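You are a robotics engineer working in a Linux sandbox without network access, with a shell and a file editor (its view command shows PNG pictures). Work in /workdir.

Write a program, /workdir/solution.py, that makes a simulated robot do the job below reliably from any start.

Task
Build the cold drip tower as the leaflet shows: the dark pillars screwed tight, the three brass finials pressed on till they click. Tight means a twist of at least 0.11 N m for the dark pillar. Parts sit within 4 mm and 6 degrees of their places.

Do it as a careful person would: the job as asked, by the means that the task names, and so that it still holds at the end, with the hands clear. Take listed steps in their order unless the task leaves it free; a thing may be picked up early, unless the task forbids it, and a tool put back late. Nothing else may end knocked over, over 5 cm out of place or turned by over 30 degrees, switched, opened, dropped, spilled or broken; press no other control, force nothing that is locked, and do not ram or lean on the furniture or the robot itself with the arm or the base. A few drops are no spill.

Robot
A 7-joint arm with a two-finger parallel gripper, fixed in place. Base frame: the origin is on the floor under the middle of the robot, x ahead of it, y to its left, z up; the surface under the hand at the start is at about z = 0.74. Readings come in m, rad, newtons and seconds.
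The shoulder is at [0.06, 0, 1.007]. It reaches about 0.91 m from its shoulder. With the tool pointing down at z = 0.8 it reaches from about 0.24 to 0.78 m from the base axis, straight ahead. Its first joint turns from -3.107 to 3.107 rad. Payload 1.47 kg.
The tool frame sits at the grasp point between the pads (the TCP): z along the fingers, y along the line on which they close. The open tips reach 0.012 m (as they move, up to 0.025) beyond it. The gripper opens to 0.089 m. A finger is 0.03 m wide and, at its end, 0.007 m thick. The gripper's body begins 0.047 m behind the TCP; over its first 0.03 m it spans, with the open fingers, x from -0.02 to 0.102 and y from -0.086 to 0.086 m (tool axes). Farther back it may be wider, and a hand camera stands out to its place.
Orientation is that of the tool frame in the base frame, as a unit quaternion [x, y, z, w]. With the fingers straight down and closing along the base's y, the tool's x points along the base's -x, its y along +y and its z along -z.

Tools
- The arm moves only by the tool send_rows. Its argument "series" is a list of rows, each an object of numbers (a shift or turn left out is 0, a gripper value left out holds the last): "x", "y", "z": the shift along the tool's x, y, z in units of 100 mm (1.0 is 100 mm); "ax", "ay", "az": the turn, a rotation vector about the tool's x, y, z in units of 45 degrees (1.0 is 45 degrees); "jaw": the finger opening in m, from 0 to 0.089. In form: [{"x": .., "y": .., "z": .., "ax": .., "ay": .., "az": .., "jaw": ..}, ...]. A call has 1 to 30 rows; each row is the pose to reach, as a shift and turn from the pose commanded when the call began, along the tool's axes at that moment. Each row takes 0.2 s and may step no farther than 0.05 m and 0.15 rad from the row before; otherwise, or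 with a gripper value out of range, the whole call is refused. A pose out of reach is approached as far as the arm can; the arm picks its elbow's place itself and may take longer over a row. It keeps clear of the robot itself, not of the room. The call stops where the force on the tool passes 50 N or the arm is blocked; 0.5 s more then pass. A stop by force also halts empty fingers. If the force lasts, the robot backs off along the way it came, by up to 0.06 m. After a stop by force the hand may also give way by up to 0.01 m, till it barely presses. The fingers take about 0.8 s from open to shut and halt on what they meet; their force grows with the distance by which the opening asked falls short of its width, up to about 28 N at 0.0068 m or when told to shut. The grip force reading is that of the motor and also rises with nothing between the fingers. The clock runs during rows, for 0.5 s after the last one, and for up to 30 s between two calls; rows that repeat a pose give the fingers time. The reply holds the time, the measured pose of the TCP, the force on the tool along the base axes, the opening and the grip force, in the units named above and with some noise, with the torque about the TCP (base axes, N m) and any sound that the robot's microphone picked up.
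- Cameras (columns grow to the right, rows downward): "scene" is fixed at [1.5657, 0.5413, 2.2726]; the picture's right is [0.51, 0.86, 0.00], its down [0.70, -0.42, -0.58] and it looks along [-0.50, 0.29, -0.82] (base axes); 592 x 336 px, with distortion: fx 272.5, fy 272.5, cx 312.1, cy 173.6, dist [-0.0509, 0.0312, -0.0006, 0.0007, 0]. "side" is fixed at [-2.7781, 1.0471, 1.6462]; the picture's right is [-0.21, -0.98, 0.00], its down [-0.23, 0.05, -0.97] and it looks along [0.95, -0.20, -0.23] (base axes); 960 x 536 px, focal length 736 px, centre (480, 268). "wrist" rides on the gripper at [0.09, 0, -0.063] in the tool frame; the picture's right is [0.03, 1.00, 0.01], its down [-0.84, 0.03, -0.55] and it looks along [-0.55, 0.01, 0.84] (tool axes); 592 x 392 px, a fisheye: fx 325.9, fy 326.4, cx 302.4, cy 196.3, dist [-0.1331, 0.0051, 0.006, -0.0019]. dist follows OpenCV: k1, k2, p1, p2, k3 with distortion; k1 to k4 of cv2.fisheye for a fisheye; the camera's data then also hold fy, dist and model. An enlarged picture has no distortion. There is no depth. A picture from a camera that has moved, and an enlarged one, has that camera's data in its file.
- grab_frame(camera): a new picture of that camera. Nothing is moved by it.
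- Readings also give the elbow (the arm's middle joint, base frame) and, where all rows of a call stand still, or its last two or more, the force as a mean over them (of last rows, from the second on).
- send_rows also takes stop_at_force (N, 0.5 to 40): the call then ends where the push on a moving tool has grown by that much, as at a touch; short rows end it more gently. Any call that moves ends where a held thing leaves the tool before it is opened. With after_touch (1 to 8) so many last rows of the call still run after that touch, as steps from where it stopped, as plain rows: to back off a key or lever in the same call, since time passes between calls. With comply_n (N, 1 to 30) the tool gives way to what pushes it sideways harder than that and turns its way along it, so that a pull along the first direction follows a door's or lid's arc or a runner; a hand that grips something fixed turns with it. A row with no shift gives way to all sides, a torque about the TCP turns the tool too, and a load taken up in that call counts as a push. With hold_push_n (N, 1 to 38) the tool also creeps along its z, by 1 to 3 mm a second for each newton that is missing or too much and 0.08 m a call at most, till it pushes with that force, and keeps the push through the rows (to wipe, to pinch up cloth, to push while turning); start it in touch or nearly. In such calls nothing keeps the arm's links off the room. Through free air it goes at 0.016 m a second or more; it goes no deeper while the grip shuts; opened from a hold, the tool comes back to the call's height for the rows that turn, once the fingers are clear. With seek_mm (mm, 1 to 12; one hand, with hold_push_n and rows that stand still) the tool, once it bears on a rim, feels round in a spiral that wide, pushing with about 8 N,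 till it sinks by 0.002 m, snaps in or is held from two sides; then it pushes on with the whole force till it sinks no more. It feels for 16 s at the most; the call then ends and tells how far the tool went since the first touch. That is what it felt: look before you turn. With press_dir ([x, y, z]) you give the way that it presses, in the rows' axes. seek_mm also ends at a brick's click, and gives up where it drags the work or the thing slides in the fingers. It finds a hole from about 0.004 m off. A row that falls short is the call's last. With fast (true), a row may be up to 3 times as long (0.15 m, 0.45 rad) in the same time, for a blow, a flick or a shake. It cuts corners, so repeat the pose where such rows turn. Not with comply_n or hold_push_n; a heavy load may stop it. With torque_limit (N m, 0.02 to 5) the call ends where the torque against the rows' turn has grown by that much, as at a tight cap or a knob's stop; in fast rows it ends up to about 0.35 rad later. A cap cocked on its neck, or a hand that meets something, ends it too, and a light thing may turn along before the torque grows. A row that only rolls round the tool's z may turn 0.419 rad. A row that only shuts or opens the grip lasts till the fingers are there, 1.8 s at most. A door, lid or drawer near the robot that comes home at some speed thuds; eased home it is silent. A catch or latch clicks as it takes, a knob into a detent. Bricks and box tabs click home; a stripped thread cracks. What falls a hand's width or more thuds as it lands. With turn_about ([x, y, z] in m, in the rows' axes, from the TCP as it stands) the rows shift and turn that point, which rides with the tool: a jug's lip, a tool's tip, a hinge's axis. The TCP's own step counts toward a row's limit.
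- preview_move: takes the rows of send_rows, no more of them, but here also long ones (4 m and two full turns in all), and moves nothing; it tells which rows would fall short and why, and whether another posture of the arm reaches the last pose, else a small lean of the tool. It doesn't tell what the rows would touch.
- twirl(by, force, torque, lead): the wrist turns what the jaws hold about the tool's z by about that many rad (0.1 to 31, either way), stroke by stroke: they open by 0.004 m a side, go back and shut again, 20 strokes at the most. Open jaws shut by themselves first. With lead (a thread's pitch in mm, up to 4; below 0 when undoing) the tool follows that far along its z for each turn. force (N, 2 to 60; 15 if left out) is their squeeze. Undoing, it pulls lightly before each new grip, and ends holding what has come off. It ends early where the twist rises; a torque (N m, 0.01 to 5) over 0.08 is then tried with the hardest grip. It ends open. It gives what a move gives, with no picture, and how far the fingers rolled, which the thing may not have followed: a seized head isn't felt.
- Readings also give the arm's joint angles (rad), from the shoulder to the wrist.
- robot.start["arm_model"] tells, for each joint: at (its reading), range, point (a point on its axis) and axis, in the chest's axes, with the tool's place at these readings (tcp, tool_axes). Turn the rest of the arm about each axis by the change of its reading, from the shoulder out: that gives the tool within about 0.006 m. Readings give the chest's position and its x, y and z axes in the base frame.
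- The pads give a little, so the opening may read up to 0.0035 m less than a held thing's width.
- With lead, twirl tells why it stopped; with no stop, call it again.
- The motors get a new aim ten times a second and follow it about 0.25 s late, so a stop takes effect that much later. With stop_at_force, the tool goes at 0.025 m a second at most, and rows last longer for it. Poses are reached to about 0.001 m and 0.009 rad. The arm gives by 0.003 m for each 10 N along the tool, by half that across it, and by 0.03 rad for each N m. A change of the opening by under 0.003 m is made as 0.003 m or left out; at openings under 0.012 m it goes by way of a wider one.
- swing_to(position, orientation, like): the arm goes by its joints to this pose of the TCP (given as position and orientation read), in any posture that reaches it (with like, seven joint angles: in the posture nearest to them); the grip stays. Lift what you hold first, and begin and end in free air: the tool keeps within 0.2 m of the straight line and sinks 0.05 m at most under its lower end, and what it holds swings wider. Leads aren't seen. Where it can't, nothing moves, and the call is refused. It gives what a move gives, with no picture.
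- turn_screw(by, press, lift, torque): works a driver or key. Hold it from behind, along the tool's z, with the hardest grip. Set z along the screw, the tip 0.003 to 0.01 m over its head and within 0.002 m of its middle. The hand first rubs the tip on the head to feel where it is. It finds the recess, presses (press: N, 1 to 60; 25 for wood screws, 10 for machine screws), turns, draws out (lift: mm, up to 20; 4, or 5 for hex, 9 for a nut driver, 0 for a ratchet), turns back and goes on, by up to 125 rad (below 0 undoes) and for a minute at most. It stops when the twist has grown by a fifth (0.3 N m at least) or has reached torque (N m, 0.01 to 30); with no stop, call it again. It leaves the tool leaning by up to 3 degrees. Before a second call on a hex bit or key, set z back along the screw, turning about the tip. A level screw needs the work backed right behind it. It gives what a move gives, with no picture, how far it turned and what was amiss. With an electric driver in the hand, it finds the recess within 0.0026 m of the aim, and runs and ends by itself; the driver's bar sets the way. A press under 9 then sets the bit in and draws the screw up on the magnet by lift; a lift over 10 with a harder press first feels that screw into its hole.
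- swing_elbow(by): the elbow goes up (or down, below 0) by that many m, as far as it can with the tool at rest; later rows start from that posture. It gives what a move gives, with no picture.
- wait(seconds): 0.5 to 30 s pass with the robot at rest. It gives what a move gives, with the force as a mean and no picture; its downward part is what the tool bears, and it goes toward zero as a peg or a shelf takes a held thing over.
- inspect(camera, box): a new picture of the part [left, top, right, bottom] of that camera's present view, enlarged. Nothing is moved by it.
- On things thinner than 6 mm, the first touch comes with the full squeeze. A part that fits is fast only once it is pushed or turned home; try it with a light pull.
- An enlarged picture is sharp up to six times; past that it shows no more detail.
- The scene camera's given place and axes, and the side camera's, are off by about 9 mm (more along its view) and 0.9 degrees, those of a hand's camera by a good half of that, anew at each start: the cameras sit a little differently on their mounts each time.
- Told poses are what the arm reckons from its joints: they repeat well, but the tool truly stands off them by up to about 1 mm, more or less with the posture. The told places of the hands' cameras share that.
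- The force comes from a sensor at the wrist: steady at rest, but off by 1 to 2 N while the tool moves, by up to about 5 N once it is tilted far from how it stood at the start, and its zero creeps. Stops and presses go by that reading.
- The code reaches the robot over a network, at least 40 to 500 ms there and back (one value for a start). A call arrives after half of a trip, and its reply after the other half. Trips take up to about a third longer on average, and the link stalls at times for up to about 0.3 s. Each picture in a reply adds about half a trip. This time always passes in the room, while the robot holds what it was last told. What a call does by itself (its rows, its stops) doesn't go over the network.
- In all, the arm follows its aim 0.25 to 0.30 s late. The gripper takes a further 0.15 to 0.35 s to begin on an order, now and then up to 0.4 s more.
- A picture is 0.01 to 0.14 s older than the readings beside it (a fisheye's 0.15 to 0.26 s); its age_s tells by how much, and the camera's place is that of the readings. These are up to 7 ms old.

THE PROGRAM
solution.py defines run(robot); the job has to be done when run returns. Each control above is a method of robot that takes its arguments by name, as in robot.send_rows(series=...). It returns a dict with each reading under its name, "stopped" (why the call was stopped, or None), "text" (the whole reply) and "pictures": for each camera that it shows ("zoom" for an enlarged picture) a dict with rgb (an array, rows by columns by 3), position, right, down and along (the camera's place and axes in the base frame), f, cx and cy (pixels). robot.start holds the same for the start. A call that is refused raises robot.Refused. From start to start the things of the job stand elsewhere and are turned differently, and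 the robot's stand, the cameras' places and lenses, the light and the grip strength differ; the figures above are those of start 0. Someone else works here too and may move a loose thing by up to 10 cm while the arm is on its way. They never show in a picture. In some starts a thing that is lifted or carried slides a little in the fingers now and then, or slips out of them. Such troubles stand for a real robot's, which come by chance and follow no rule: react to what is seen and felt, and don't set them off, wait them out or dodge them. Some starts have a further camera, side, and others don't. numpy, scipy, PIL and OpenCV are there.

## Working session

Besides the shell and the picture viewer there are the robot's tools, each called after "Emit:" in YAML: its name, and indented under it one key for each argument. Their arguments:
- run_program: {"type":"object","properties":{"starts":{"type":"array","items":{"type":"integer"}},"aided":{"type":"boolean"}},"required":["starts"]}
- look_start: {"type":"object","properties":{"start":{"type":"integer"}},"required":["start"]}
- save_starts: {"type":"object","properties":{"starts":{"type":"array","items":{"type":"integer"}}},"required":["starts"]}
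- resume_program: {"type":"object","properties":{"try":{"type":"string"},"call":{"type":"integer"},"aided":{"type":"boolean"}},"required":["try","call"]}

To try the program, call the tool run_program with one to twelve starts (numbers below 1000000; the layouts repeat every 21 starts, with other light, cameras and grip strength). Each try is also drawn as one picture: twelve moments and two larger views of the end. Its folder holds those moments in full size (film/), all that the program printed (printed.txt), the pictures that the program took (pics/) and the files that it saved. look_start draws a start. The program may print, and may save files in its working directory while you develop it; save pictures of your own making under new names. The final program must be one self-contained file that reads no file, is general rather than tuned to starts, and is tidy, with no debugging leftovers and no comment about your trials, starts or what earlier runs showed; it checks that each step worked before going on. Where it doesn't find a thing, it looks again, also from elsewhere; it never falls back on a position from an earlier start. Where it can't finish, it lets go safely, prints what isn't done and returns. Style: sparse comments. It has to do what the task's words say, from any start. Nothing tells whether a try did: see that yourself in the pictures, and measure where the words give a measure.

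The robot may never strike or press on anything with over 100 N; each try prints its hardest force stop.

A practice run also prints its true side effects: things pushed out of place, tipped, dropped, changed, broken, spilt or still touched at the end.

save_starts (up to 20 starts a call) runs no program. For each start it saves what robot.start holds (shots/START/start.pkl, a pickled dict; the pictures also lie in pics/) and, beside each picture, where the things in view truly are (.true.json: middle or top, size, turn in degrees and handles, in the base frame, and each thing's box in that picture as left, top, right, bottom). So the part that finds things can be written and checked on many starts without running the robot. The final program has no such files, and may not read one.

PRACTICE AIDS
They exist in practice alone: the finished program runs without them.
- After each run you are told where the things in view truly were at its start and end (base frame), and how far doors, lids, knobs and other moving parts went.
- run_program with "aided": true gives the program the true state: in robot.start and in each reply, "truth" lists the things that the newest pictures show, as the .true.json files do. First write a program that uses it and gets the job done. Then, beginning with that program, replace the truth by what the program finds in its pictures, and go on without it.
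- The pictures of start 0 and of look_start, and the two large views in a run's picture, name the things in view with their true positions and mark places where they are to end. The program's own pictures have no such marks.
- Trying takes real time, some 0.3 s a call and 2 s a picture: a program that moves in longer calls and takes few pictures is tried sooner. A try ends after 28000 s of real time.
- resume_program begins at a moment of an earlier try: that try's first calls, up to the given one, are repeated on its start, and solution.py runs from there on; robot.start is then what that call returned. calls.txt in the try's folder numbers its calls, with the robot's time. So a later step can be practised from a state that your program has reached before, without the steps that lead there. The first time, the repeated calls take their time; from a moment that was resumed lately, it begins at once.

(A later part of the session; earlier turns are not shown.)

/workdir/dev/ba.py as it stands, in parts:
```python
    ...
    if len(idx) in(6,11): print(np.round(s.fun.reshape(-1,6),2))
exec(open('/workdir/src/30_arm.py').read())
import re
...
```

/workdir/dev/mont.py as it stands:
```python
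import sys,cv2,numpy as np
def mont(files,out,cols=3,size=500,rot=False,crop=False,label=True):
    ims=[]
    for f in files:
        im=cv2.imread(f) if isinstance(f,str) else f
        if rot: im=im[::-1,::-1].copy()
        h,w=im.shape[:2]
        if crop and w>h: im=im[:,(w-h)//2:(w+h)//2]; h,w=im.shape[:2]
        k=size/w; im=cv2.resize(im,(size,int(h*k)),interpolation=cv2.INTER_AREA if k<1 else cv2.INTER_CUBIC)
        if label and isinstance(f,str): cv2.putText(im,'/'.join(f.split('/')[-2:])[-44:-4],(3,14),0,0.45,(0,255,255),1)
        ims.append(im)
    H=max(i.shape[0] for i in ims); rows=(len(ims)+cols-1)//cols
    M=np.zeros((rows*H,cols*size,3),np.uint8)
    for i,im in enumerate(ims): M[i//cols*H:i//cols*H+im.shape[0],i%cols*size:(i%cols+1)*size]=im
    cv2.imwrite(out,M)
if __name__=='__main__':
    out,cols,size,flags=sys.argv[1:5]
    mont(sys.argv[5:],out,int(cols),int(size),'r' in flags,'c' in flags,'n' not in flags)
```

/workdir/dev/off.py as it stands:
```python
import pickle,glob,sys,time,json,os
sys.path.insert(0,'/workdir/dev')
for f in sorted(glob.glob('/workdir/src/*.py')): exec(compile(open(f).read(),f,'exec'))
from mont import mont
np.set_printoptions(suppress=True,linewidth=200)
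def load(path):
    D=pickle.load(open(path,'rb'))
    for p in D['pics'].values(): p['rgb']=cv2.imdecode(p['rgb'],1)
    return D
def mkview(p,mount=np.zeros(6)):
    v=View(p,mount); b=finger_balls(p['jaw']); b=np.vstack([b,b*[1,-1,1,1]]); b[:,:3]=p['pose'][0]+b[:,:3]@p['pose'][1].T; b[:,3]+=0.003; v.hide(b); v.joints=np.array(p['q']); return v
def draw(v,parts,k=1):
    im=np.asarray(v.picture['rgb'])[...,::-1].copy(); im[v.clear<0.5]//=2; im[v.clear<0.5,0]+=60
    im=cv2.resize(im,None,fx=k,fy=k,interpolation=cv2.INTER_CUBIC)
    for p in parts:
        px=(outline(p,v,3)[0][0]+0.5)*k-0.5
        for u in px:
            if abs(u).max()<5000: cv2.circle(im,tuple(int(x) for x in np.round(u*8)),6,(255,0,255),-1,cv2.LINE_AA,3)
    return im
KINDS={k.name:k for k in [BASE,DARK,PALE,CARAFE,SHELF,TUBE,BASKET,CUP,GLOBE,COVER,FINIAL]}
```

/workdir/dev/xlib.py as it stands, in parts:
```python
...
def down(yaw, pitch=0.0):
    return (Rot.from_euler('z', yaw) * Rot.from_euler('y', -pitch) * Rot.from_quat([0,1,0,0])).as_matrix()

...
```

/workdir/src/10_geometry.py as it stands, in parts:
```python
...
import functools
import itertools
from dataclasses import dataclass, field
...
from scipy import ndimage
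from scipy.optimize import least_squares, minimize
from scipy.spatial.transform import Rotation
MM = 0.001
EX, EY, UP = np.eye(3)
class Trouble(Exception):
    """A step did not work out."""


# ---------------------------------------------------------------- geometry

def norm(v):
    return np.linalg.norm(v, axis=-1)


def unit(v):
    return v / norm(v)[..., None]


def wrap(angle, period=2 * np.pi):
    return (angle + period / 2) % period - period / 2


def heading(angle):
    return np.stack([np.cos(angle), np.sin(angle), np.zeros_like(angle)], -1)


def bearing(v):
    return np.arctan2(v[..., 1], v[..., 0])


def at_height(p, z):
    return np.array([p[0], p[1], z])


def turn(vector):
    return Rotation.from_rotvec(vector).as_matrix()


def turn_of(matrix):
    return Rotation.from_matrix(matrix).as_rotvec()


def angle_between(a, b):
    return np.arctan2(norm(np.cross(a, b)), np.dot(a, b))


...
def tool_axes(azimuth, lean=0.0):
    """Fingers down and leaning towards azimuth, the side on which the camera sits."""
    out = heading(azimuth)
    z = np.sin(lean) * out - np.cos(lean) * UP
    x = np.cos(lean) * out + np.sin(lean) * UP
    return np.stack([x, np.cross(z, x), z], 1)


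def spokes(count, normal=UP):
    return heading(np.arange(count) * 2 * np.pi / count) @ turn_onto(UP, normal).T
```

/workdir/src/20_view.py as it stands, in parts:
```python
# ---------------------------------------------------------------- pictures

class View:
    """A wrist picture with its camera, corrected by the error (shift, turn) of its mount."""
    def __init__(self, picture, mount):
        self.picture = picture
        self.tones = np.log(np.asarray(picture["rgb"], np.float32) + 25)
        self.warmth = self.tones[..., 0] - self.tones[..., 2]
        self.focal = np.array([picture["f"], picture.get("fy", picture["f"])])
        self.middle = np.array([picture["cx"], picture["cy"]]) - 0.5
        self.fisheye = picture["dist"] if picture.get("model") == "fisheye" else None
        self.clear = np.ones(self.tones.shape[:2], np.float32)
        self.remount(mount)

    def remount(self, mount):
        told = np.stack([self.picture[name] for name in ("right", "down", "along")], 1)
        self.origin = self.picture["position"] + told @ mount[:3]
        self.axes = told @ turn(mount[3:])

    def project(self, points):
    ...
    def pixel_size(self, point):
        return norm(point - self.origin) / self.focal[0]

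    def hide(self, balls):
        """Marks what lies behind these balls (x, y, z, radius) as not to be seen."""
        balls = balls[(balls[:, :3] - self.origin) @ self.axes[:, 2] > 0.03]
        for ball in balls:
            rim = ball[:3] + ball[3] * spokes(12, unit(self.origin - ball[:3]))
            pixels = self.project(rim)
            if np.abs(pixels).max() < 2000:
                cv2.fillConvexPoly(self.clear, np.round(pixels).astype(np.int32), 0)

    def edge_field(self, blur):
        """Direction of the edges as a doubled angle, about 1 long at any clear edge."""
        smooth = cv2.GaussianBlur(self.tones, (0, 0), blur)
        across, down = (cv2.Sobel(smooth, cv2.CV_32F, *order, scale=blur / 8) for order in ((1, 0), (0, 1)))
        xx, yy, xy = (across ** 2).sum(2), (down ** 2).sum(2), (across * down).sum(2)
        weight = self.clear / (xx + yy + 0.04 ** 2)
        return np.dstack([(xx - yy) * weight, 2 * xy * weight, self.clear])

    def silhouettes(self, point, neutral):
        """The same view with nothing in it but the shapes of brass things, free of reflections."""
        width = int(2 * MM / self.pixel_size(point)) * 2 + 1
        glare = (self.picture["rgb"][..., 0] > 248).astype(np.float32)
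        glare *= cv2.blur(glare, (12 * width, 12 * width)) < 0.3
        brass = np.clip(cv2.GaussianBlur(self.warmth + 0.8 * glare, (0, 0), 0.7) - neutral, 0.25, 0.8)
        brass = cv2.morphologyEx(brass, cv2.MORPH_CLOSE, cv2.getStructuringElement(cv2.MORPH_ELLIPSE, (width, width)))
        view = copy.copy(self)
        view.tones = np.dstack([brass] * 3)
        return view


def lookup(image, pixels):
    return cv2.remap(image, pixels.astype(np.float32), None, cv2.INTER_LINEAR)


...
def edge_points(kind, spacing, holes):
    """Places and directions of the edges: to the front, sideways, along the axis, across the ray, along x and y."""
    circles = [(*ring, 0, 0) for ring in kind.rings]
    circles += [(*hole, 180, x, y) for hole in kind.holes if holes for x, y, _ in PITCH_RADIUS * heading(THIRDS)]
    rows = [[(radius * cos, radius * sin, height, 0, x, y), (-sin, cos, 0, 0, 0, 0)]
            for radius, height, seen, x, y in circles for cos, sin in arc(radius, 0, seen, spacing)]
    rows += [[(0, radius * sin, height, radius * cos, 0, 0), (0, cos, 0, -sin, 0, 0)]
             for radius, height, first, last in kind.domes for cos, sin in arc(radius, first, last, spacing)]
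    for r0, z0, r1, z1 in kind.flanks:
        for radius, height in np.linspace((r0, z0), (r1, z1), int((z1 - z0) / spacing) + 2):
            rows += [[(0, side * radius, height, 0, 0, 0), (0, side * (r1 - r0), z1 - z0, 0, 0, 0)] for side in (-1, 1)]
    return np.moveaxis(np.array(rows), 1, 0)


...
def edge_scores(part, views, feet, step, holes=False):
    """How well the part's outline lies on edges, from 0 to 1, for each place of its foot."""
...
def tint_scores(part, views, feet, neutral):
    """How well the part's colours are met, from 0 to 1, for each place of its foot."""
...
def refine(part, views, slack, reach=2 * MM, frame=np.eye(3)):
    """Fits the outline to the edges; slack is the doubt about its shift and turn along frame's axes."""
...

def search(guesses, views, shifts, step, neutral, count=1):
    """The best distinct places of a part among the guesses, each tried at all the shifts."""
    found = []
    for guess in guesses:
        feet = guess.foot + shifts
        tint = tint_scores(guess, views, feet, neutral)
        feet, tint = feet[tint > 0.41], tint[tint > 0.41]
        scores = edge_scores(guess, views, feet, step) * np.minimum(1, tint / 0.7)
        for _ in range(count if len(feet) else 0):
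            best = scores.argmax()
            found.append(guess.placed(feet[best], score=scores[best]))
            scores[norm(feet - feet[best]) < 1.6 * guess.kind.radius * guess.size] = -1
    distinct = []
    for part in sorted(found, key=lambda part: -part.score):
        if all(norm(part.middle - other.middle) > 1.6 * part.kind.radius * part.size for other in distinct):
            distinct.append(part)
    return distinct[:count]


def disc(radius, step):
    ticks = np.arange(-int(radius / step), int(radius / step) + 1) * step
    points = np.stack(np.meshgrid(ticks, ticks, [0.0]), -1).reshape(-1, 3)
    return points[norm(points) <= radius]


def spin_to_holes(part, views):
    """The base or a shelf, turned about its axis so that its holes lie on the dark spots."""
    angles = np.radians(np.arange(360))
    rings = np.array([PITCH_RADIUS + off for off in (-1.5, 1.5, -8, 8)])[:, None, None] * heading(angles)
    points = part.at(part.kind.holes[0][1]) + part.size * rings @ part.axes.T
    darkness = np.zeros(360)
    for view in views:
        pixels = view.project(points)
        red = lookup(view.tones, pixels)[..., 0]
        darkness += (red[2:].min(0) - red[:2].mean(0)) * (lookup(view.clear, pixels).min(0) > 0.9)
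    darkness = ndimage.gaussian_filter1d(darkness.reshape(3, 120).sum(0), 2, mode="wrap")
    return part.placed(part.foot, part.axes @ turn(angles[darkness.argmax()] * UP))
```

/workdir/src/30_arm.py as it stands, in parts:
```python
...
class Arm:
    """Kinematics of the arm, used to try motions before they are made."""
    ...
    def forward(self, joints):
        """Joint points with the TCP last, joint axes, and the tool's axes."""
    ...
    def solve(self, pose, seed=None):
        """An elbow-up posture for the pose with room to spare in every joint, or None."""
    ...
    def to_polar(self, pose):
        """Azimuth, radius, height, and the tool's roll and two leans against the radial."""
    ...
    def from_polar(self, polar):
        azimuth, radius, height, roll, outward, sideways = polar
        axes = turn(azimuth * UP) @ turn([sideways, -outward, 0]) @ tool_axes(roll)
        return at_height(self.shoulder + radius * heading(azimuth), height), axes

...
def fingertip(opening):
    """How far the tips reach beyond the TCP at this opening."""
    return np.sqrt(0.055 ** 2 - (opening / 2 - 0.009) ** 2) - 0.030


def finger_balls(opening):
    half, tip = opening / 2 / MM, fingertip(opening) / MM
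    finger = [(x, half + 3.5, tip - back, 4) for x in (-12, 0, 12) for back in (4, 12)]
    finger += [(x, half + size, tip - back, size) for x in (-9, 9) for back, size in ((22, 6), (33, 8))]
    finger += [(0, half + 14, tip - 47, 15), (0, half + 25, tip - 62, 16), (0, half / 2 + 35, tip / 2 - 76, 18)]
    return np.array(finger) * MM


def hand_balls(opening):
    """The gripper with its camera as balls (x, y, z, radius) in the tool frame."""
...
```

View /tmp/a.png

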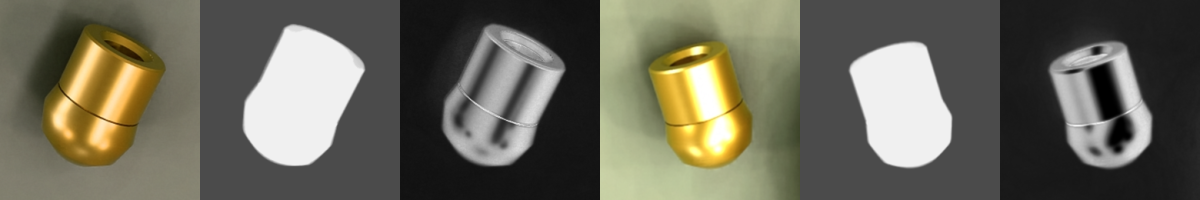

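```bash
cd /workdir && cat >> src/10_geometry.py <<'E'
def shifted(pose, shift):
    return pose[0] + shift, pose[1]


def carried(balls, pose):
    return np.c_[pose[0] + balls[:, :3] @ pose[1].T, balls[:, 3]]


def post(foot, height, radius):
    """An upright cylinder in the form (foot, axis, length, radius)."""
    return np.r_[foot, UP, height, radius]


def clearance(balls, cylinders):
    """The least gap between balls (x, y, z, radius) and cylinders."""
    offset = balls[:, None, :3] - cylinders[:, :3]
    along = (offset * cylinders[:, 3:6]).sum(2)
    beside = np.sqrt(np.maximum((offset ** 2).sum(2) - along ** 2, 0)) - cylinders[:, 7]
    beyond = np.maximum(-along, along - cylinders[:, 6])
    gaps = np.hypot(np.maximum(beside, 0), np.maximum(beyond, 0)) + np.minimum(np.maximum(beside, beyond), 0)
    return (gaps - balls[:, 3:]).min()


def disc(radius, step):
    ticks = np.arange(-int(radius / step), int(radius / step) + 1) * step
    points = np.stack(np.meshgrid(ticks, ticks, [0.0]), -1).reshape(-1, 3)
    return points[norm(points) <= radius]


E
cat > src/15_parts.py <<'E'
# ---------------------------------------------------------------- the kit
# Measures are millimetres of a kit with its pillars 66 mm from the middle; the scale is measured.

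PITCH_RADIUS = 66
THIRDS = np.arange(3) * 2 * np.pi / 3


@dataclass(eq=False)
class Kind:
    """A part that is round about its axis; heights count from its lowest point."""
    name: str
    stack: list                                  # cylinders (radius, top), from the bottom up
    rings: list                                  # edges (radius, height, degrees seen to each side)
    flanks: list = field(default_factory=list)   # outlines of cylinders (radius, bottom, top)
    domes: list = field(default_factory=list)    # outlines of balls (radius, height, from and to degrees)
    holes: list = field(default_factory=list)    # edges (radius, height) of the three pillar holes
    tints: list = field(default_factory=list)    # (radius, height, whether the colour there is warm)
    count: int = 1
    rest: float = 0                              # its height over the table in the kit
    grip: tuple = (0, 0, 0)                      # width, height, and the lowest height for the fingertips
    entry: float = 0                             # how far it slides into its seat

    @property
    def height(self):
        return self.stack[-1][1]

    @property
    def radius(self):
        return max(radius for radius, _ in self.stack)


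BASE = Kind("tower base", [(89, 28), (42, 35)], [(87.4, 28, 180), (41.7, 35, 180), (37.1, 35, 180)],
            holes=[(4.2, 28), (7.15, 28)], tints=[(20, 28, True), (80, 28, True)])
INSERT = Kind("insert", [(7.15, 0)], [(4.2, 0, 180), (7.15, 0, 180)])
DARK = Kind("dark pillar", [(4, 10), (10.5, 118), (4, 141)], [(10.4, 11, 80), (10.3, 118, 150), (3.1, 141, 180)],
            [(10.4, 14, 116), (3.9, 122, 138)], tints=[(0, 60, True), (0, 85, True), (0, 110, True)],
            count=3, rest=10, grip=(21, 104, 80), entry=10)
PALE = Kind("pale pillar", [(10.5, 130), (4, 150)], [(10.5, 2, 80), (10.4, 130, 150), (3.9, 149.5, 180)],
            [(10.5, 4, 128), (3.9, 134, 148)], tints=[(0, 70, True), (0, 100, True), (0, 125, True)],
            count=3, rest=20, grip=(21, 116, 90), entry=13)
CARAFE = Kind("glass carafe", [(36, 50), (31, 62), (25, 70), (22.4, 92)],
              [(22.4, 70, 180), (22.4, 85.8, 180), (36, 4.5, 80)], [(36.1, 5, 40)],
              tints=[(22.4, 78, True), (0, 20, False)], grip=(44.8, 84, 73), entry=7)
SHELF = Kind("round shelf", [(82, 10)], [(81.9, 9.7, 180), (21.2, 10, 180)], holes=[(4.8, 10)],
             tints=[(35, 10, True), (74, 10, True)], count=2, rest=15, grip=(67, 7, 1.5), entry=23)
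TUBE = Kind("glass tube", [(19.5, 9), (28, 85)], [(28.2, 66, 180), (28.2, 76.2, 180)], [(28.1, 14, 84)],
            tints=[(28.3, 71, False), (0, 40, False), (0, 64, False)], grip=(56, 72, 50), entry=9)
BASKET = Kind("coffee basket", [(24, 60), (28, 70)], [(27.9, 69.7, 180), (23.8, 70, 180), (23.8, 0, 80)],
              [(24, 4, 45)], tints=[(8, 66, True), (36, 70, False)], grip=(56, 67, 60.5), entry=60)
CUP = Kind("brass drip cup", [(12, 24), (19.5, 34), (25, 49)], [(25.1, 49, 180), (21.4, 49, 180)], [(25.3, 36, 48)],
           tints=[(12, 45, True), (23, 49, True)], rest=24, grip=(50, 45, 36.5), entry=12)
GLOBE = Kind("glass globe", [(19.8, 12), (36, 24), (44.5, 76), (36, 85), (27.4, 103)],
             [(27.3, 86, 180), (27.3, 99, 180)], domes=[(44.4, 50, 60, 180)],
             tints=[(27.4, 92, False), (20, 50, False)], grip=(54.4, 96, 86), entry=12)
COVER = Kind("globe cover", [(23, 7), (29, 13), (10, 33)], [(28.9, 13, 180), (9.6, 31.4, 180)], [(9.7, 23, 31)],
             tints=[(21, 13, True), (39, 13, False)], grip=(19.5, 27, 15.5), entry=7)
FINIAL = Kind("brass finial", [(8.3, 11), (9.2, 24)], [(8, 0, 70)], [(8.3, 1, 10)], [(9.05, 15.4, 0, 110)],
              tints=[(0, 5, True), (0, 17, True)], count=3, grip=(18.5, 15.4, 5), entry=10)
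KIT = [SHELF, BASKET, COVER, GLOBE, CARAFE, CUP, TUBE, DARK, PALE, FINIAL]


@dataclass(eq=False)
class Part:
    kind: Kind
    size: float                # metres for each millimetre of its kind
    foot: np.ndarray
    axes: np.ndarray = field(default_factory=lambda: np.eye(3))
    score: float = 0.0

    @property
    def axis(self):
        return self.axes[:, 2]

    @property
    def middle(self):
        return self.at(self.kind.height / 2)

    @property
    def top(self):
        return self.at(self.kind.height)

    @property
    def radius(self):
        return self.kind.radius * self.size

    @property
    def width(self):
        """The opening of the fingers that hold it; in a shelf's middle hole a finger bears with its edges."""
        if self.kind is SHELF:
            return self.radius - np.sqrt((SHELF.rings[1][0] * self.size) ** 2 - (15 * MM) ** 2)
        return self.kind.grip[0] * self.size

    @property
    def tilt(self):
        return angle_between(self.axis, UP)

    @property
    def lying(self):
        return self.tilt > 0.6

    def at(self, height):
        return self.foot + height * self.size * self.axis

    def pillar_places(self, height):
        return self.at(height) + PITCH_RADIUS * self.size * heading(THIRDS) @ self.axes.T

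    def cylinders(self):
        bottoms = [0] + [top for _, top in self.kind.stack]
        return np.array([np.r_[self.at(bottom), self.axis, (top - bottom) * self.size, radius * self.size]
                         for bottom, (radius, top) in zip(bottoms, self.kind.stack)])

    def balls(self):
        balls = []
        for cylinder in self.cylinders():
            length, radius = cylinder[6:]
            thick = radius if radius < 12 * MM else min(8 * MM, length / 2)
            ring = (radius - thick) * spokes(int((radius - thick) / (3 * MM)) + 1, self.axis)
            for height in np.linspace(thick, length - thick, int(length / (18 * MM)) + 1):
                balls += [np.r_[point, thick] for point in cylinder[:3] + height * self.axis + ring]
        return np.array(balls)

    def placed(self, foot, axes=None, score=0.0):
        return Part(self.kind, self.size, foot, self.axes if axes is None else axes, score)

    def nudged(self, change):
        """Shifted and turned about its middle."""
        spin = turn(change[3:])
        return self.placed(self.middle + change[:3] + spin @ (self.foot - self.middle), spin @ self.axes)

    def carried(self, pose):
        """From the tool frame into the base frame."""
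        return self.placed(pose[0] + pose[1] @ self.foot, pose[1] @ self.axes)

    def seen_from(self, pose):
        """From the base frame into the tool frame."""
        return self.placed((self.foot - pose[0]) @ pose[1], pose[1].T @ self.axes, self.score)

    def update(self, seen):
        self.foot, self.axes, self.score = seen.foot, seen.axes, seen.score


E
python3 - <<'E'
s=open('/workdir/src/20_view.py').read()
a=s.index("def disc("); b=s.index("def spin_to_holes")
s=s[:a]+s[b:]
s=s.replace('''    for r0, z0, r1, z1 in kind.flanks:
        for radius, height in np.linspace((r0, z0), (r1, z1), int((z1 - z0) / spacing) + 2):
            rows += [[(0, side * radius, height, 0, 0, 0), (0, side * (r1 - r0), z1 - z0, 0, 0, 0)] for side in (-1, 1)]
''','''    rows += [[(0, side * radius, height, 0, 0, 0), (0, 0, 1, 0, 0, 0)] for radius, bottom, top in kind.flanks
             for height in np.linspace(bottom, top, int((top - bottom) / spacing) + 2) for side in (-1, 1)]
''')
s=s.replace("view.tones = np.dstack([brass] * 3)","view.tones, view.warmth = np.dstack([brass] * 3), brass + neutral - 0.25")
a=s.index("    def hide("); b=s.index("    def edge_field")
s=s[:a]+'''    def hide(self, points):
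        """Marks what lies behind the hull of these points as not to be seen."""
        pixels = self.project(points[unit(points - self.origin) @ self.axes[:, 2] > (0.6 if self.fisheye else 0.3)])
        if len(pixels) > 2:
            cv2.fillConvexPoly(self.clear, cv2.convexHull(np.round(pixels).astype(np.int32)), 0)

    def without(self, parts):
        """The same view with these parts blotted out."""
        view = copy.copy(self)
        view.clear = self.clear.copy()
        for cylinder in (cylinder for part in parts for cylinder in part.cylinders()):
            rim = cylinder[:3] + (cylinder[7] + 1.5 * MM) * spokes(24, cylinder[3:6])
            view.hide(np.vstack([rim, rim + cylinder[6] * cylinder[3:6]]))
        return view

'''+s[b:]
s=s.replace('picture["dist"] if','list(picture["dist"]) if')
s=s.replace("def search(guesses, views, shifts, step, neutral, count=1):","def search(guesses, views, shifts, step, neutral=None, count=1):")
s=s.replace("tint = tint_scores(guess, views, feet, neutral)","tint = np.ones(len(feet)) if neutral is None else tint_scores(guess, views, feet, neutral)")
s+='''def shade(pillar, views):
    """How much lighter a standing pillar is than the board round its foot."""
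    points = np.stack([np.linspace(pillar.at(60), pillar.at(110), 12), pillar.at(5) + 19 * MM * spokes(12)])
    reds = [lookup(view.tones, view.project(points))[..., 0] for view in views]
    return np.median([np.median(body) - np.percentile(board, 70) for body, board in reds])


def stereo_points(views):
    """Points of the room that two successive views have in common."""
    sift, features, points = cv2.SIFT_create(contrastThreshold=0.015), [], []
    for view in views:
        spots, looks = sift.detectAndCompute(view.picture["rgb"], view.clear.astype(np.uint8))
        if len(spots) > 2:
            features.append((view.origin, view.rays(np.array([spot.pt for spot in spots]) - 0.25), looks))
    for (here, rays, looks), (there, next_rays, next_looks) in zip(features, features[1:]):
        meeting = np.abs(unit(np.cross(rays, there - here)) @ next_rays.T) < 0.007
        for pair in cv2.BFMatcher().knnMatch(looks, next_looks, 2, mask=meeting.astype(np.uint8)):
            if len(pair) == 2 and pair[0].distance < min(0.6 * pair[1].distance, 250):
                ray, other = rays[pair[0].queryIdx], next_rays[pair[0].trainIdx]
                points.append(here + np.linalg.lstsq(np.c_[ray, -other], there - here, rcond=None)[0][0] * ray)
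    return np.reshape(points, (-1, 3))


def leaflet_cylinders(points, table):
    """The leaflet, which is the largest sloping plane among the points, as a pile of level cylinders."""
    points = points[(points[:, 2] > table + 0.02) & (points[:, 2] < table + 0.35) & (norm(points[:, :2]) < 1.2)]
    sheet, chance = [], np.random.default_rng(0)
    for _ in range(2000 if len(points) > 40 else 0):
        a, b, c = chance.choice(points, 3, replace=False)
        normal = unit(np.cross(b - a, c - a) + 1e-12)
        near = points[(np.abs((points - a) @ normal) < 5 * MM) & (norm(points - (a + b + c) / 3) < 0.3)]
        if len(near) > len(sheet) and 0.2 < abs(normal[2]) < 0.85:
            sheet = near
    if len(sheet) < 40:
        return []
    middle = sheet.mean(0)
    normal = np.linalg.svd(sheet - middle, full_matrices=False)[2][2]
    across = unit(np.cross(UP, normal))
    slope = np.cross(normal, across)
    left, right = np.percentile((sheet - middle) @ across, [1, 99]) + [-0.05, 0.05]
    return [np.r_[middle + left * across + (z - middle[2]) * slope / slope[2], across, right - left, 8 * MM]
            for z in table + np.arange(0, 0.29, 0.012)]


'''
open('/workdir/src/20_view.py','w').write(s)
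E
cat > src/40_hand.py <<'E'
# ---------------------------------------------------------------- moving

OPEN = 0.089
MARGIN = 15 * MM


class Room:
    """All that the hand has to keep clear of."""

    def __init__(self):
        self.table = 0.74
        self.fixtures = []
        self.loose = []
        self.tower = []

    def cylinders(self, without=None):
        parts = [part.cylinders() for part in self.loose + self.tower if part is not without]
        return np.vstack([post(np.zeros(3), self.table, 2)] + self.fixtures + parts)


class Hand:
    def __init__(self, robot, room):
        self.robot, self.room, self.arm = robot, room, Arm(robot.start)
        self.held = None           # the part in the fingers, in the tool frame
        self.note(robot.start)

    def note(self, reading):
        self.reading = reading
        self.pose = np.array(reading["position"]), Rotation.from_quat(reading["orientation"]).as_matrix()
        self.aim = self.pose
        self.opening = reading["grip_width"]
        self.force = np.array(reading.get("mean force", reading["force"]))
        self.joints = np.array(reading["joint angles"])

    def follow(self, poses, jaw=None, **options):
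        """Goes through the poses, a row each; tells whether it got to the end."""
        for first in range(0, len(poses), 30):
            (origin, axes), batch = self.aim, poses[first:first + 30]
            steps = [np.r_[(place - origin) @ axes / 0.1, turn_of(axes.T @ tool) / (np.pi / 4)] for place, tool in batch]
            rows = [dict(zip(("x", "y", "z", "ax", "ay", "az"), step.tolist())) for step in steps]
            if jaw is not None:
                rows[0]["jaw"] = float(np.clip(jaw, 0, OPEN))
            self.note(self.robot.send_rows(series=rows, **options))
            if self.held and self.opening < self.held.width - 7 * MM:
                raise Lost(f"the {self.held.kind.name} slipped from the fingers")
            if self.reading["stopped"] or "hold_push_n" in options:
                return False
            self.aim = batch[-1]
        return True

    def line(self, goal, step=0.03, **options):
        (origin, axes), spin = self.aim, turn_of(goal[1] @ self.aim[1].T)
        count = int(max(norm(goal[0] - origin) / step, norm(spin) / 0.12)) + 1
        shares = np.arange(1, count + 1) / count
        return self.follow([(origin + k * (goal[0] - origin), turn(k * spin) @ axes) for k in shares] + [goal], **options)

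    def feel(self, goal, force=4, step=4 * MM):
        """Goes gently towards the goal; tells whether it touched something on the way."""
        return not self.line(goal, step, stop_at_force=force)

    def settle(self, goal, point=np.zeros(3)):
        """Goes to the goal and trims the pose until this point of the tool frame is in place."""
        self.line(goal)
        for _ in range(3):
            error = goal[0] + goal[1] @ point - self.pose[0] - self.pose[1] @ point
            skew = turn_of(goal[1] @ self.pose[1].T)
            if norm(error[:2]) < 0.35 * MM and abs(error[2]) < MM and norm(skew) < 0.012:
                break
            axes = turn(0.8 * skew * (norm(skew) >= 0.012)) @ self.aim[1]
            self.line((self.aim[0] + error + (self.aim[1] - axes) @ point, axes))

    def grip(self, opening):
        self.follow([self.aim] * 2, jaw=opening)

    def rest(self):
        """The force on the tool at rest."""
        self.follow([self.aim] * 3)
        return self.force

    def balls(self, opening=None, held=None):
        held = held or self.held
        balls = hand_balls(self.opening if opening is None else opening)
        return np.vstack([balls, held.balls()]) if held else balls

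    def posture(self, pose, cylinders, seed=None):
        joints = self.arm.solve(pose, seed)
        return joints if joints is not None and clearance(self.arm.balls(joints), cylinders) > MARGIN else None

    def exits(self, pose, balls, cylinders, least=0.0):
        """Poses in free air straight above this one."""
        tightest = min(clearance(carried(balls, pose), cylinders) - MM, 3 * MM)
        joints = None
        for rise in np.r_[np.arange(0, least, 0.02), least + np.arange(0, 0.4, 0.02)]:
            raised = shifted(pose, rise * UP)
            gap = clearance(carried(balls, raised), cylinders)
            joints = self.posture(raised, cylinders, joints)
            if joints is None or gap < tightest:
                return
            if gap > MARGIN and rise >= least:
                yield raised

    def arc(self, start, goal, step):
        first, last = self.arm.to_polar(start), self.arm.to_polar(goal)
        change = np.abs(last - first)
        length = norm(change[:3] * [max(first[1], last[1]), 1, 1])
        count = int(max(length, 0.29 * (abs((last - first)[[0, 3]].sum()) + norm(change[4:]) + change[0] / 2)) / step)
        return [self.arm.from_polar(polar) for polar in np.linspace(first, last, count + 2)[1:]]

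    def passable(self, start, goal, balls, cylinders):
        poses = self.arc(start, goal, 0.02)
        if any(clearance(carried(balls, pose), cylinders) < 0.9 * MARGIN for pose in poses):
            return False
        joints = None
        for pose in poses[::2]:
            joints = self.posture(pose, cylinders, joints)
            if joints is None:
                return False
        return True

    def route(self, goal, balls):
        """The shortest clear way of this form: straight up, round the shoulder, straight down."""
        cylinders = self.room.cylinders()
        starts, ends = (list(self.exits(pose, balls, cylinders))[::2] for pose in (self.aim, goal))
        starts = starts or [shifted(self.aim, 0.03 * UP)]
        vias = [self.arm.from_polar(np.r_[polar[0], radius, self.room.table + height, polar[3], polar[4:] * share])
                for polar in map(self.arm.to_polar, (self.aim, goal)) for share in (1, 0)
                for radius, height in ((0.6, 0.35), (0.3, 0.35), (0.48, 0.48), (0.38, 0.56))]
        nodes = ends + vias + starts
        queue = [(norm(pose[0] - self.aim[0]), [len(ends + vias) + k]) for k, pose in enumerate(starts)]
        reached = set()
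        while queue:
            cost, way = heapq.heappop(queue)
            here = nodes[way[-1]]
            if way[-1] in reached or (len(way) > 1 and not self.passable(nodes[way[-2]], here, balls, cylinders)):
                continue
            if way[-1] < len(ends):
                return [nodes[k] for k in way]
            reached.add(way[-1])
            for k, there in enumerate(ends + vias):
                length = norm(there[0] - here[0]) + 0.1 * norm(turn_of(there[1].T @ here[1])) + 0.05
                heapq.heappush(queue, (cost + length + (k < len(ends)) * norm(there[0] - goal[0]), way + [k]))
        raise Trouble("there is no clear way for the hand")

    def travel(self, goal, opening=None):
        """Goes to the goal through free air; the fingers take their opening on the way."""
        way = self.route(goal, np.vstack([self.balls(), self.balls(opening)]))
        legs = [self.arc(start, end, 0.04) for start, end in zip([self.aim] + way, way + [goal])]
        arrived = opening is None or norm(way[0][0] - self.aim[0]) < MM or self.follow(legs.pop(0))
        if not (arrived and self.follow([pose for leg in legs for pose in leg + leg[-1:]], jaw=opening)):
            raise Trouble(f"the hand was held up: {self.reading['stopped']}")
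        for _ in range(2):
            if norm(self.pose[0] - goal[0]) < 4 * MM and norm(turn_of(goal[1].T @ self.pose[1])) < 0.03:
                return
            self.aim = self.pose
            self.line(goal)

    def unwind(self):
        """Rises well over the table and takes the posture with the elbow up and the camera outwards."""
        self.line((at_height(self.pose[0], max(self.pose[0][2], self.room.table + 0.42)), self.pose[1]))
        goal = self.arm.from_polar([self.arm.azimuth(self.pose[0]), 0.42, self.room.table + 0.46, 0, 0, 0])
        self.note(self.robot.swing_to(position=goal[0].tolist(), like=self.arm.solve(goal).tolist(),
                                      orientation=Rotation.from_matrix(goal[1]).as_quat().tolist()))


E
cat > src/50_eye.py <<'E'
# ---------------------------------------------------------------- finding things

class Eye:
    def __init__(self, hand):
        self.hand, self.robot, self.room, self.arm = hand, hand.robot, hand.room, hand.arm
        self.mount = np.zeros(6)
        self.neutral = 0.0         # the warmth of the table's colour
        self.rejected = []
        picture, (origin, axes) = self.robot.start["pictures"]["wrist"], hand.pose
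        on_tool = {name: np.array(picture[name]) @ axes for name in ("right", "down", "along")}
        self.lens = View({**picture, **on_tool, "position": (picture["position"] - origin) @ axes}, self.mount)

    def view(self, picture):
        view, finger = View(picture, self.mount), finger_balls(self.hand.opening)
        for side in (-1, 1):
            view.hide(self.hand.pose[0] + (finger_corners(self.hand.opening) * [1, side, 1]) @ self.hand.pose[1].T)
            for ball in carried(finger[-3:] * [1, side, 1, 1], self.hand.pose):
                view.hide(ball[:3] + ball[3] * spokes(12, unit(view.origin - ball[:3])))
        return view

    def frame(self):
        return self.view(self.robot.grab_frame(camera="wrist")["pictures"]["wrist"])

    def zoom(self, parts, margin=0.02):
        balls = np.vstack([part.seen_from(self.hand.pose).balls() for part in parts])
        balls = balls[unit(balls[:, :3] - self.lens.origin) @ self.lens.axes[:, 2] > 0.7]
        if not len(balls):
            return self.frame()
        pixels = self.lens.project(balls[:, :3])
        spread = ((balls[:, 3] + margin) / self.lens.pixel_size(balls[:, :3]))[:, None]
        rows, columns = self.lens.clear.shape
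        box = np.clip(np.r_[(pixels - spread).min(0), (pixels + spread).max(0)],
                      [0.15 * columns, 0] * 2, [0.85 * columns, rows] * 2)
        if (box[2:] - box[:2]).min() < 20:
            return self.frame()
        return self.view(self.robot.inspect(camera="wrist", box=box.tolist())["pictures"]["zoom"])

    def viewpoint(self, point, distance, roll=0.0, lean=0.0, aside=0.0):
        axes = tool_axes(self.arm.azimuth(point) + roll, lean)
        return point - axes @ (self.lens.origin + self.lens.axes @ unit(np.array([aside, -0.2, 1])) * distance), axes

    def go(self, pose):
        """Tries to bring the open hand to this viewpoint."""
        cylinders = self.room.cylinders()
        if self.hand.posture(pose, cylinders) is None or clearance(carried(hand_balls(OPEN), pose), cylinders) < MARGIN:
            return False
        self.hand.travel(pose, OPEN)
        return True

    def sweep(self, azimuths, radius, height):
        """Frames of the table from straight above."""
        pitch = angle_between(self.lens.axes[:, 2], UP) + 0.05
        if abs(self.arm.azimuth(self.hand.pose[0]) - azimuths[-1]) < abs(azimuths[-1] - azimuths[0]) / 2:
            azimuths = azimuths[::-1]
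        views = []
        for azimuth in azimuths:
            axes = tool_axes(azimuth, pitch)
            camera = at_height(self.arm.shoulder + radius * heading(azimuth), self.room.table + height)
            if self.go((camera - axes @ self.lens.origin, axes)):
                views.append(self.frame())
        return views

    def survey(self):
        """Finds the base, sets the camera right by it, and takes stock of the kit."""
        room = self.room
        room.fixtures = [post(room.table * UP, 0.3, 2)]
        for azimuths in (np.arange(-70, 111, 20), np.arange(-160, 161, 16)):
            views = self.sweep(np.radians(azimuths), 0.52, 0.48)
            base = self.find_base(views)
            if base:
                break
        else:
            raise Trouble("the base is not to be seen")
        room.fixtures = [post(room.table * UP, 0.19, 2)] + leaflet_cylinders(stereo_points(views), room.table)
        sights = self.sight_inserts(base, [(0.42, 0, 0.4, 0), (0.36, 0, 0.2, 0.35), (0.36, 0, 0.2, -0.35),
                                           (0.35, 1.5, 0.5, 0), (0.36, 2.1, 0, 0), (0.35, -1.5, 0.5, 0)])
        base = self.calibrate(base, sights)
        views += self.sweep(self.arm.azimuth(base.foot) + np.radians(np.arange(-45, 66, 22)), 0.6, 0.45)
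        self.take_stock(views)
        points = stereo_points(views)
        room.fixtures = leaflet_cylinders(points, room.table)
        room.fixtures += self.clutter(points)
        sights += self.sight_inserts(base, [(0.24, -2.1, 0, 0), (0.22, -1, 0.2, 0), (0.21, 0, 0, 0),
                                            (0.22, 1, 0.2, 0), (0.24, 2.1, 0, 0)])
        self.calibrate(base, sights)

    def find_base(self, views):
        self.neutral = np.percentile([view.warmth[150:300, 200:400] for view in views], 25)
        shifts = disc(0.8, 5 * MM)
        guesses = [Part(BASE, size * MM, at_height(self.arm.shoulder, self.room.table)) for size in (0.91, 0.97, 1.03, 1.09)]
        found = search(guesses, views, shifts[norm(shifts) > 0.25], 8 * MM, self.neutral)
        return found[0] if found and found[0].score > 0.4 else None

    def sight_inserts(self, base, viewpoints):
        """Views of the base, each with the arm's joints and the pixels of the three inserts."""
        sights = []
        for viewpoint in viewpoints:
            if not self.go(self.viewpoint(base.top, *viewpoint)):
                continue
            views = [self.zoom([base], 0.012)]
            guesses = [Part(BASE, base.size * scale, base.foot) for scale in np.arange(0.92, 1.09, 0.02)]
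            seen = search(guesses, views, disc(0.026, 2 * MM), 3 * MM)[0]
            seen = refine(seen, views, [5 * MM, 5 * MM, 0.01, 0.01, 0.01, 0], 3 * MM)
            seen = refine(spin_to_holes(seen, views), views, [3 * MM, 3 * MM, 5 * MM, 0.01, 0.01, 0.03])
            if seen.score > 0.6:
                inserts = [refine(Part(INSERT, seen.size, place, seen.axes), views, [MM, MM, 0, 0, 0, 0], MM).foot
                           for place in seen.pillar_places(28)]
                sights.append((views[0], self.hand.joints, views[0].project(np.array(inserts)), seen))
        return sights

    def calibrate(self, base, sights):
        """Solves for the camera's mount, the base's place and the kit's scale, allowing for joint errors."""
        if len(sights) < 3:
            raise Trouble("the base is not seen well enough")

        def misses(state):
            inserts, errors = state[6:9] + state[9] * heading(state[10] + THIRDS), []
            for view, joints, pixels, _ in sights:
                view.remount(state[:6])
                (told, _, told_axes), (true, _, true_axes) = self.arm.forward(joints), self.arm.forward(joints + state[11:])
                skew = true_axes @ told_axes.T
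                view.origin, view.axes = true[-1] + skew @ (view.origin - told[-1]), skew @ view.axes
                error = min((np.roll(pixels, k, 0) - view.project(inserts) for k in range(3)), key=np.linalg.norm)
                errors.append(error * view.pixel_size(state[6:9]))
            return np.r_[np.ravel(errors) / (0.15 * MM), state[:6] / 0.008, state[11:] / 0.0012]

        spin = bearing(sights[0][3].axes[:, 0])
        state = np.r_[self.mount, base.at(28), PITCH_RADIUS * base.size, spin, np.zeros(7)]
        self.fit = least_squares(misses, state, x_scale=0.01)
        state = self.fit.x
        size = state[9] / PITCH_RADIUS
        base = Part(BASE, size, state[6:9] - 28 * size * UP, turn(state[10] * UP))
        for part in self.room.loose:
            part.size, part.foot = size, part.foot + (base.foot[2] - self.room.table) * UP
        self.mount, self.room.table, self.room.tower = state[:6], base.foot[2], [base]
        self.lens.remount(self.mount)
        return base

    def clutter(self, points):
        """Posts for whatever stands on the table besides the parts."""
        room, known = self.room, self.room.cylinders()
        points = np.array([point for point in points
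                           if point[2] < room.table + 0.3 and clearance(np.r_[point, 0][None], known) > 0.035])
        posts = [post(at_height(point, room.table), point[2] - room.table + 0.01, 0.015)
                 for point in points if (norm(points - point) < 0.025).sum() > 3]
        for part in room.loose:
            if part.kind in (DARK, PALE, CUP) and not part.lying:
                posts.append(post(at_height(part.foot, room.table), 20 * part.size, 0.045))
            if part.kind is CUP and not part.lying:
                posts.append(post(at_height(part.foot, room.table), 57 * part.size, 27 * part.size))
        return posts

    def resting_ways(self, kind, lying):
        """The part as it may rest with its middle over the origin."""
        size, table = self.room.tower[0].size, self.room.table
        if not lying:
            return [Part(kind, size, (table + kind.rest * size) * UP)]
        count, tilt = (16, 1.5) if kind is FINIAL else (48, np.pi / 2)
        middle = (table + (kind.radius - 0.4) * size) * UP
        turns = [turn(angle * UP) @ turn(tilt * EY) for angle in np.arange(count) * 2 * np.pi / count]
        return [Part(kind, size, middle - kind.height / 2 * size * axes[:, 2], axes) for axes in turns]

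    def take_stock(self, views):
        """Finds the parts that are neither in the tower nor known to lie about."""
        room, base = self.room, self.room.tower[0]
        for view in views:
            view.remount(self.mount)
        places = disc(0.92, 3 * MM)
        places = places[(norm(places) > 0.2) & (np.abs(wrap(bearing(places) - self.arm.azimuth(base.foot))) < 1.45)]
        places += at_height(self.arm.shoulder, 0)
        places = places[norm((places - base.foot)[:, :2]) < 0.72]
        for kind in KIT:
            missing = kind.count - sum(part.kind is kind for part in room.loose + room.tower)
            if missing:
                room.loose += self.candidates(kind, views, places, kind is FINIAL, missing + 4)[:missing]

    def candidates(self, kind, views, places, lying, count):
        """The likeliest parts of this kind at these places, the best first."""
        guesses = self.resting_ways(kind, lying)
        for other in self.room.loose + self.room.tower + [part for part in self.rejected if part.kind is kind]:
            places = places[norm((places - other.middle)[:, :2]) > 0.85 * (other.radius + guesses[0].radius)]
        if kind is FINIAL:
            views = [view.silhouettes(at_height(view.origin, self.room.table), self.neutral) for view in views]
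        found = []
        for part in search(guesses, views, places, 4 * MM, self.neutral, count):
            nearest = sorted(views, key=lambda view: norm(view.origin - part.middle))[:4]
            part = refine(part, nearest, self.slack(part), 3 * MM)
            tint = tint_scores(part, views, part.foot[None], self.neutral)[0]
            part.score = edge_scores(part, views, part.foot[None], 2 * MM)[0] * min(1, tint / 0.7)
            if kind in (DARK, PALE) and not lying and (shade(part, nearest) < -0.3) != (kind is DARK):
                part.score *= 0.7
            found.append(part)
        return sorted(found, key=lambda part: -part.score)

    @staticmethod
    def slack(part):
        """How far a loose part may be off its resting way."""
        if part.kind is SHELF:
            return [5 * MM, 5 * MM, 5 * MM, 0.1, 0.1, 0.03]
        return [4 * MM, 4 * MM, 0.1 * MM, 0.002, 0.002, 0.2 * part.lying]

    def confirm(self, part):
        """Looks closely at a loose part below the hand; gives it as it is seen, or None."""
        views = [self.zoom([part], 0.025)]
        guesses = [part]
        if part.kind is FINIAL:
            views = [views[0].silhouettes(part.middle, np.percentile(views[0].warmth, 30))]
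        if part.lying:
            guesses = [part.nudged(np.r_[0, 0, 0, angle * UP]) for angle in np.arange(24) * np.pi / 12]
        fits = []
        for guess in [part] + search(guesses, views, disc(0.022, MM), 1.5 * MM):
            if part.kind is SHELF:
                guess = spin_to_holes(refine(guess, views, self.slack(part), 6 * MM), views)
            fits.append(refine(guess, views, self.slack(part)))
        seen = max(fits, key=lambda fit: fit.score)
        return seen if seen.score > (0.8 if part.kind is FINIAL else 0.55) else None

    def measure(self, part, view=None, tilt=0.0005):
        """Looks closely at a part of the tower; tells whether it is seen about its place."""
        tower, held = self.room.tower, self.hand.held
        covers = [other for other in tower if other.foot[2] > part.foot[2] + 5 * MM and other.top[2] > part.top[2]]
        views = [(view or self.zoom([part], 0.01)).without(covers + ([held.carried(self.hand.pose)] if held else []))]
        slack = [3 * MM, 3 * MM, 0.05 * MM, tilt, tilt, 0.05 * bool(part.kind.holes)]
        guesses = [part] + search([part], views, disc(0.012, MM), 1.5 * MM)
        fits = [refine(guess, views, slack) for guess in guesses]
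        seen = fits[1] if fits[1].score > fits[0].score + 0.1 else fits[0]
        if seen.score > 0.5:
            part.update(seen)
        return seen.score > 0.5

    def measure_held(self):
        """Sees how the part sits in the fingers, where it may have slid or swung."""
        hand = self.hand
        part, axes = hand.held.carried(hand.pose), hand.pose[1]
        views = [self.zoom([part], 0.012)]
        slack = [MM, 0.5 * MM, MM, 0.004, 0.02, 0.03 * (part.kind is SHELF)]
        seen = refine(part, views, slack, frame=axes)
        swung = [part.nudged(np.r_[0, 0, 0, angle * axes[:, 1]]) for angle in np.arange(-0.3, 0.31, 0.05)]
        other = search(swung, views, disc(0.02, MM)[:, [0, 2, 1]] @ axes.T, 1.5 * MM)[0]
        other = refine(other, views, slack, frame=axes)
        seen = other if other.score > seen.score + 0.1 else seen
        if seen.score > 0.45:
            hand.held = seen.seen_from(hand.pose)


E
python3 - <<'E'
s=open('/workdir/src/10_geometry.py').read()
s=s.replace("import itertools","import heapq\nimport itertools").replace("least_squares, minimize","least_squares")
s=s.replace('''    """A step did not work out."""
''','''    """A step did not work out."""


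class Lost(Trouble):
    """A part has left the fingers."""
''')
open('/workdir/src/10_geometry.py','w').write(s)
s=open('/workdir/src/30_arm.py').read()
s=s.replace('''def finger_balls(''','''def finger_corners(opening):
    sections = [(x, y, -back) for back, thick in ((0, 8), (42, 17)) for x in (-15.5, 15.5) for y in (0, thick)]
    return np.array(sections) * MM + [0, opening / 2, fingertip(opening)]


def finger_balls(''')
open('/workdir/src/30_arm.py','w').write(s)
E
cat > /tmp/d8.py <<'E'
exec(open('/workdir/dev/off.py').read())
D=load('/workdir/runs/011_start3/data.pkl'); arm=Arm(D['start'])
for z in (0.76,0.85,0.95,1.05,1.12,1.2,1.25,1.3):
    print(z,[ (lambda r:(r[0],r[-1]) if r else None)([round(float(r),2) for r in np.arange(0.15,1.0,0.01) if arm.solve(arm.from_polar([0,r,z,ro,l,sd])) is not None]) for ro,l,sd in ((0,0,0),(0,0.15,0),(0,0.3,0),(0,0.45,0),(0,0.65,0),(1.57,0,1.5),(1,0.81,1.26),(0,1.5,0))])
print(arm.low,arm.high)
E
python3 /tmp/d8.py
```

```text
0.76 [(0.25, 0.71), (0.45, 0.74), (0.6, 0.78), (0.72, 0.8), (0.82, 0.83), (0.36, 0.61), (0.49, 0.76), None]
0.85 [(0.22, 0.7), (0.27, 0.74), (0.31, 0.77), (0.63, 0.81), (0.79, 0.84), (0.27, 0.64), (0.38, 0.79), None]
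0.95 [(0.15, 0.68), (0.15, 0.72), (0.22, 0.76), (0.29, 0.79), (0.7, 0.83), (0.15, 0.65), (0.15, 0.8), None]
1.05 [(0.15, 0.64), (0.15, 0.68), (0.15, 0.72), (0.15, 0.76), (0.18, 0.81), (0.15, 0.65), (0.15, 0.8), None]
1.12 [(0.15, 0.6), (0.15, 0.64), (0.15, 0.69), (0.15, 0.73), (0.15, 0.78), (0.15, 0.64), (0.15, 0.79), None]
1.2 [(0.15, 0.53), (0.15, 0.58), (0.15, 0.63), (0.15, 0.68), (0.15, 0.74), (0.15, 0.62), (0.15, 0.77), None]
1.25 [(0.15, 0.48), (0.15, 0.53), (0.15, 0.58), (0.15, 0.64), (0.15, 0.7), (0.15, 0.6), (0.15, 0.75), (0.23, 0.28)]
1.3 [(0.15, 0.41), (0.15, 0.47), (0.15, 0.53), (0.15, 0.59), (0.15, 0.66), (0.15, 0.57), (0.15, 0.73), (0.17, 0.29)]
[-3.05433 -2.02458 -3.05433 -0.05236 -3.05433 -1.65806 -3.05433] [3.05433 2.05949 3.05433 3.15905 3.05433 3.10669 3.05433]
```

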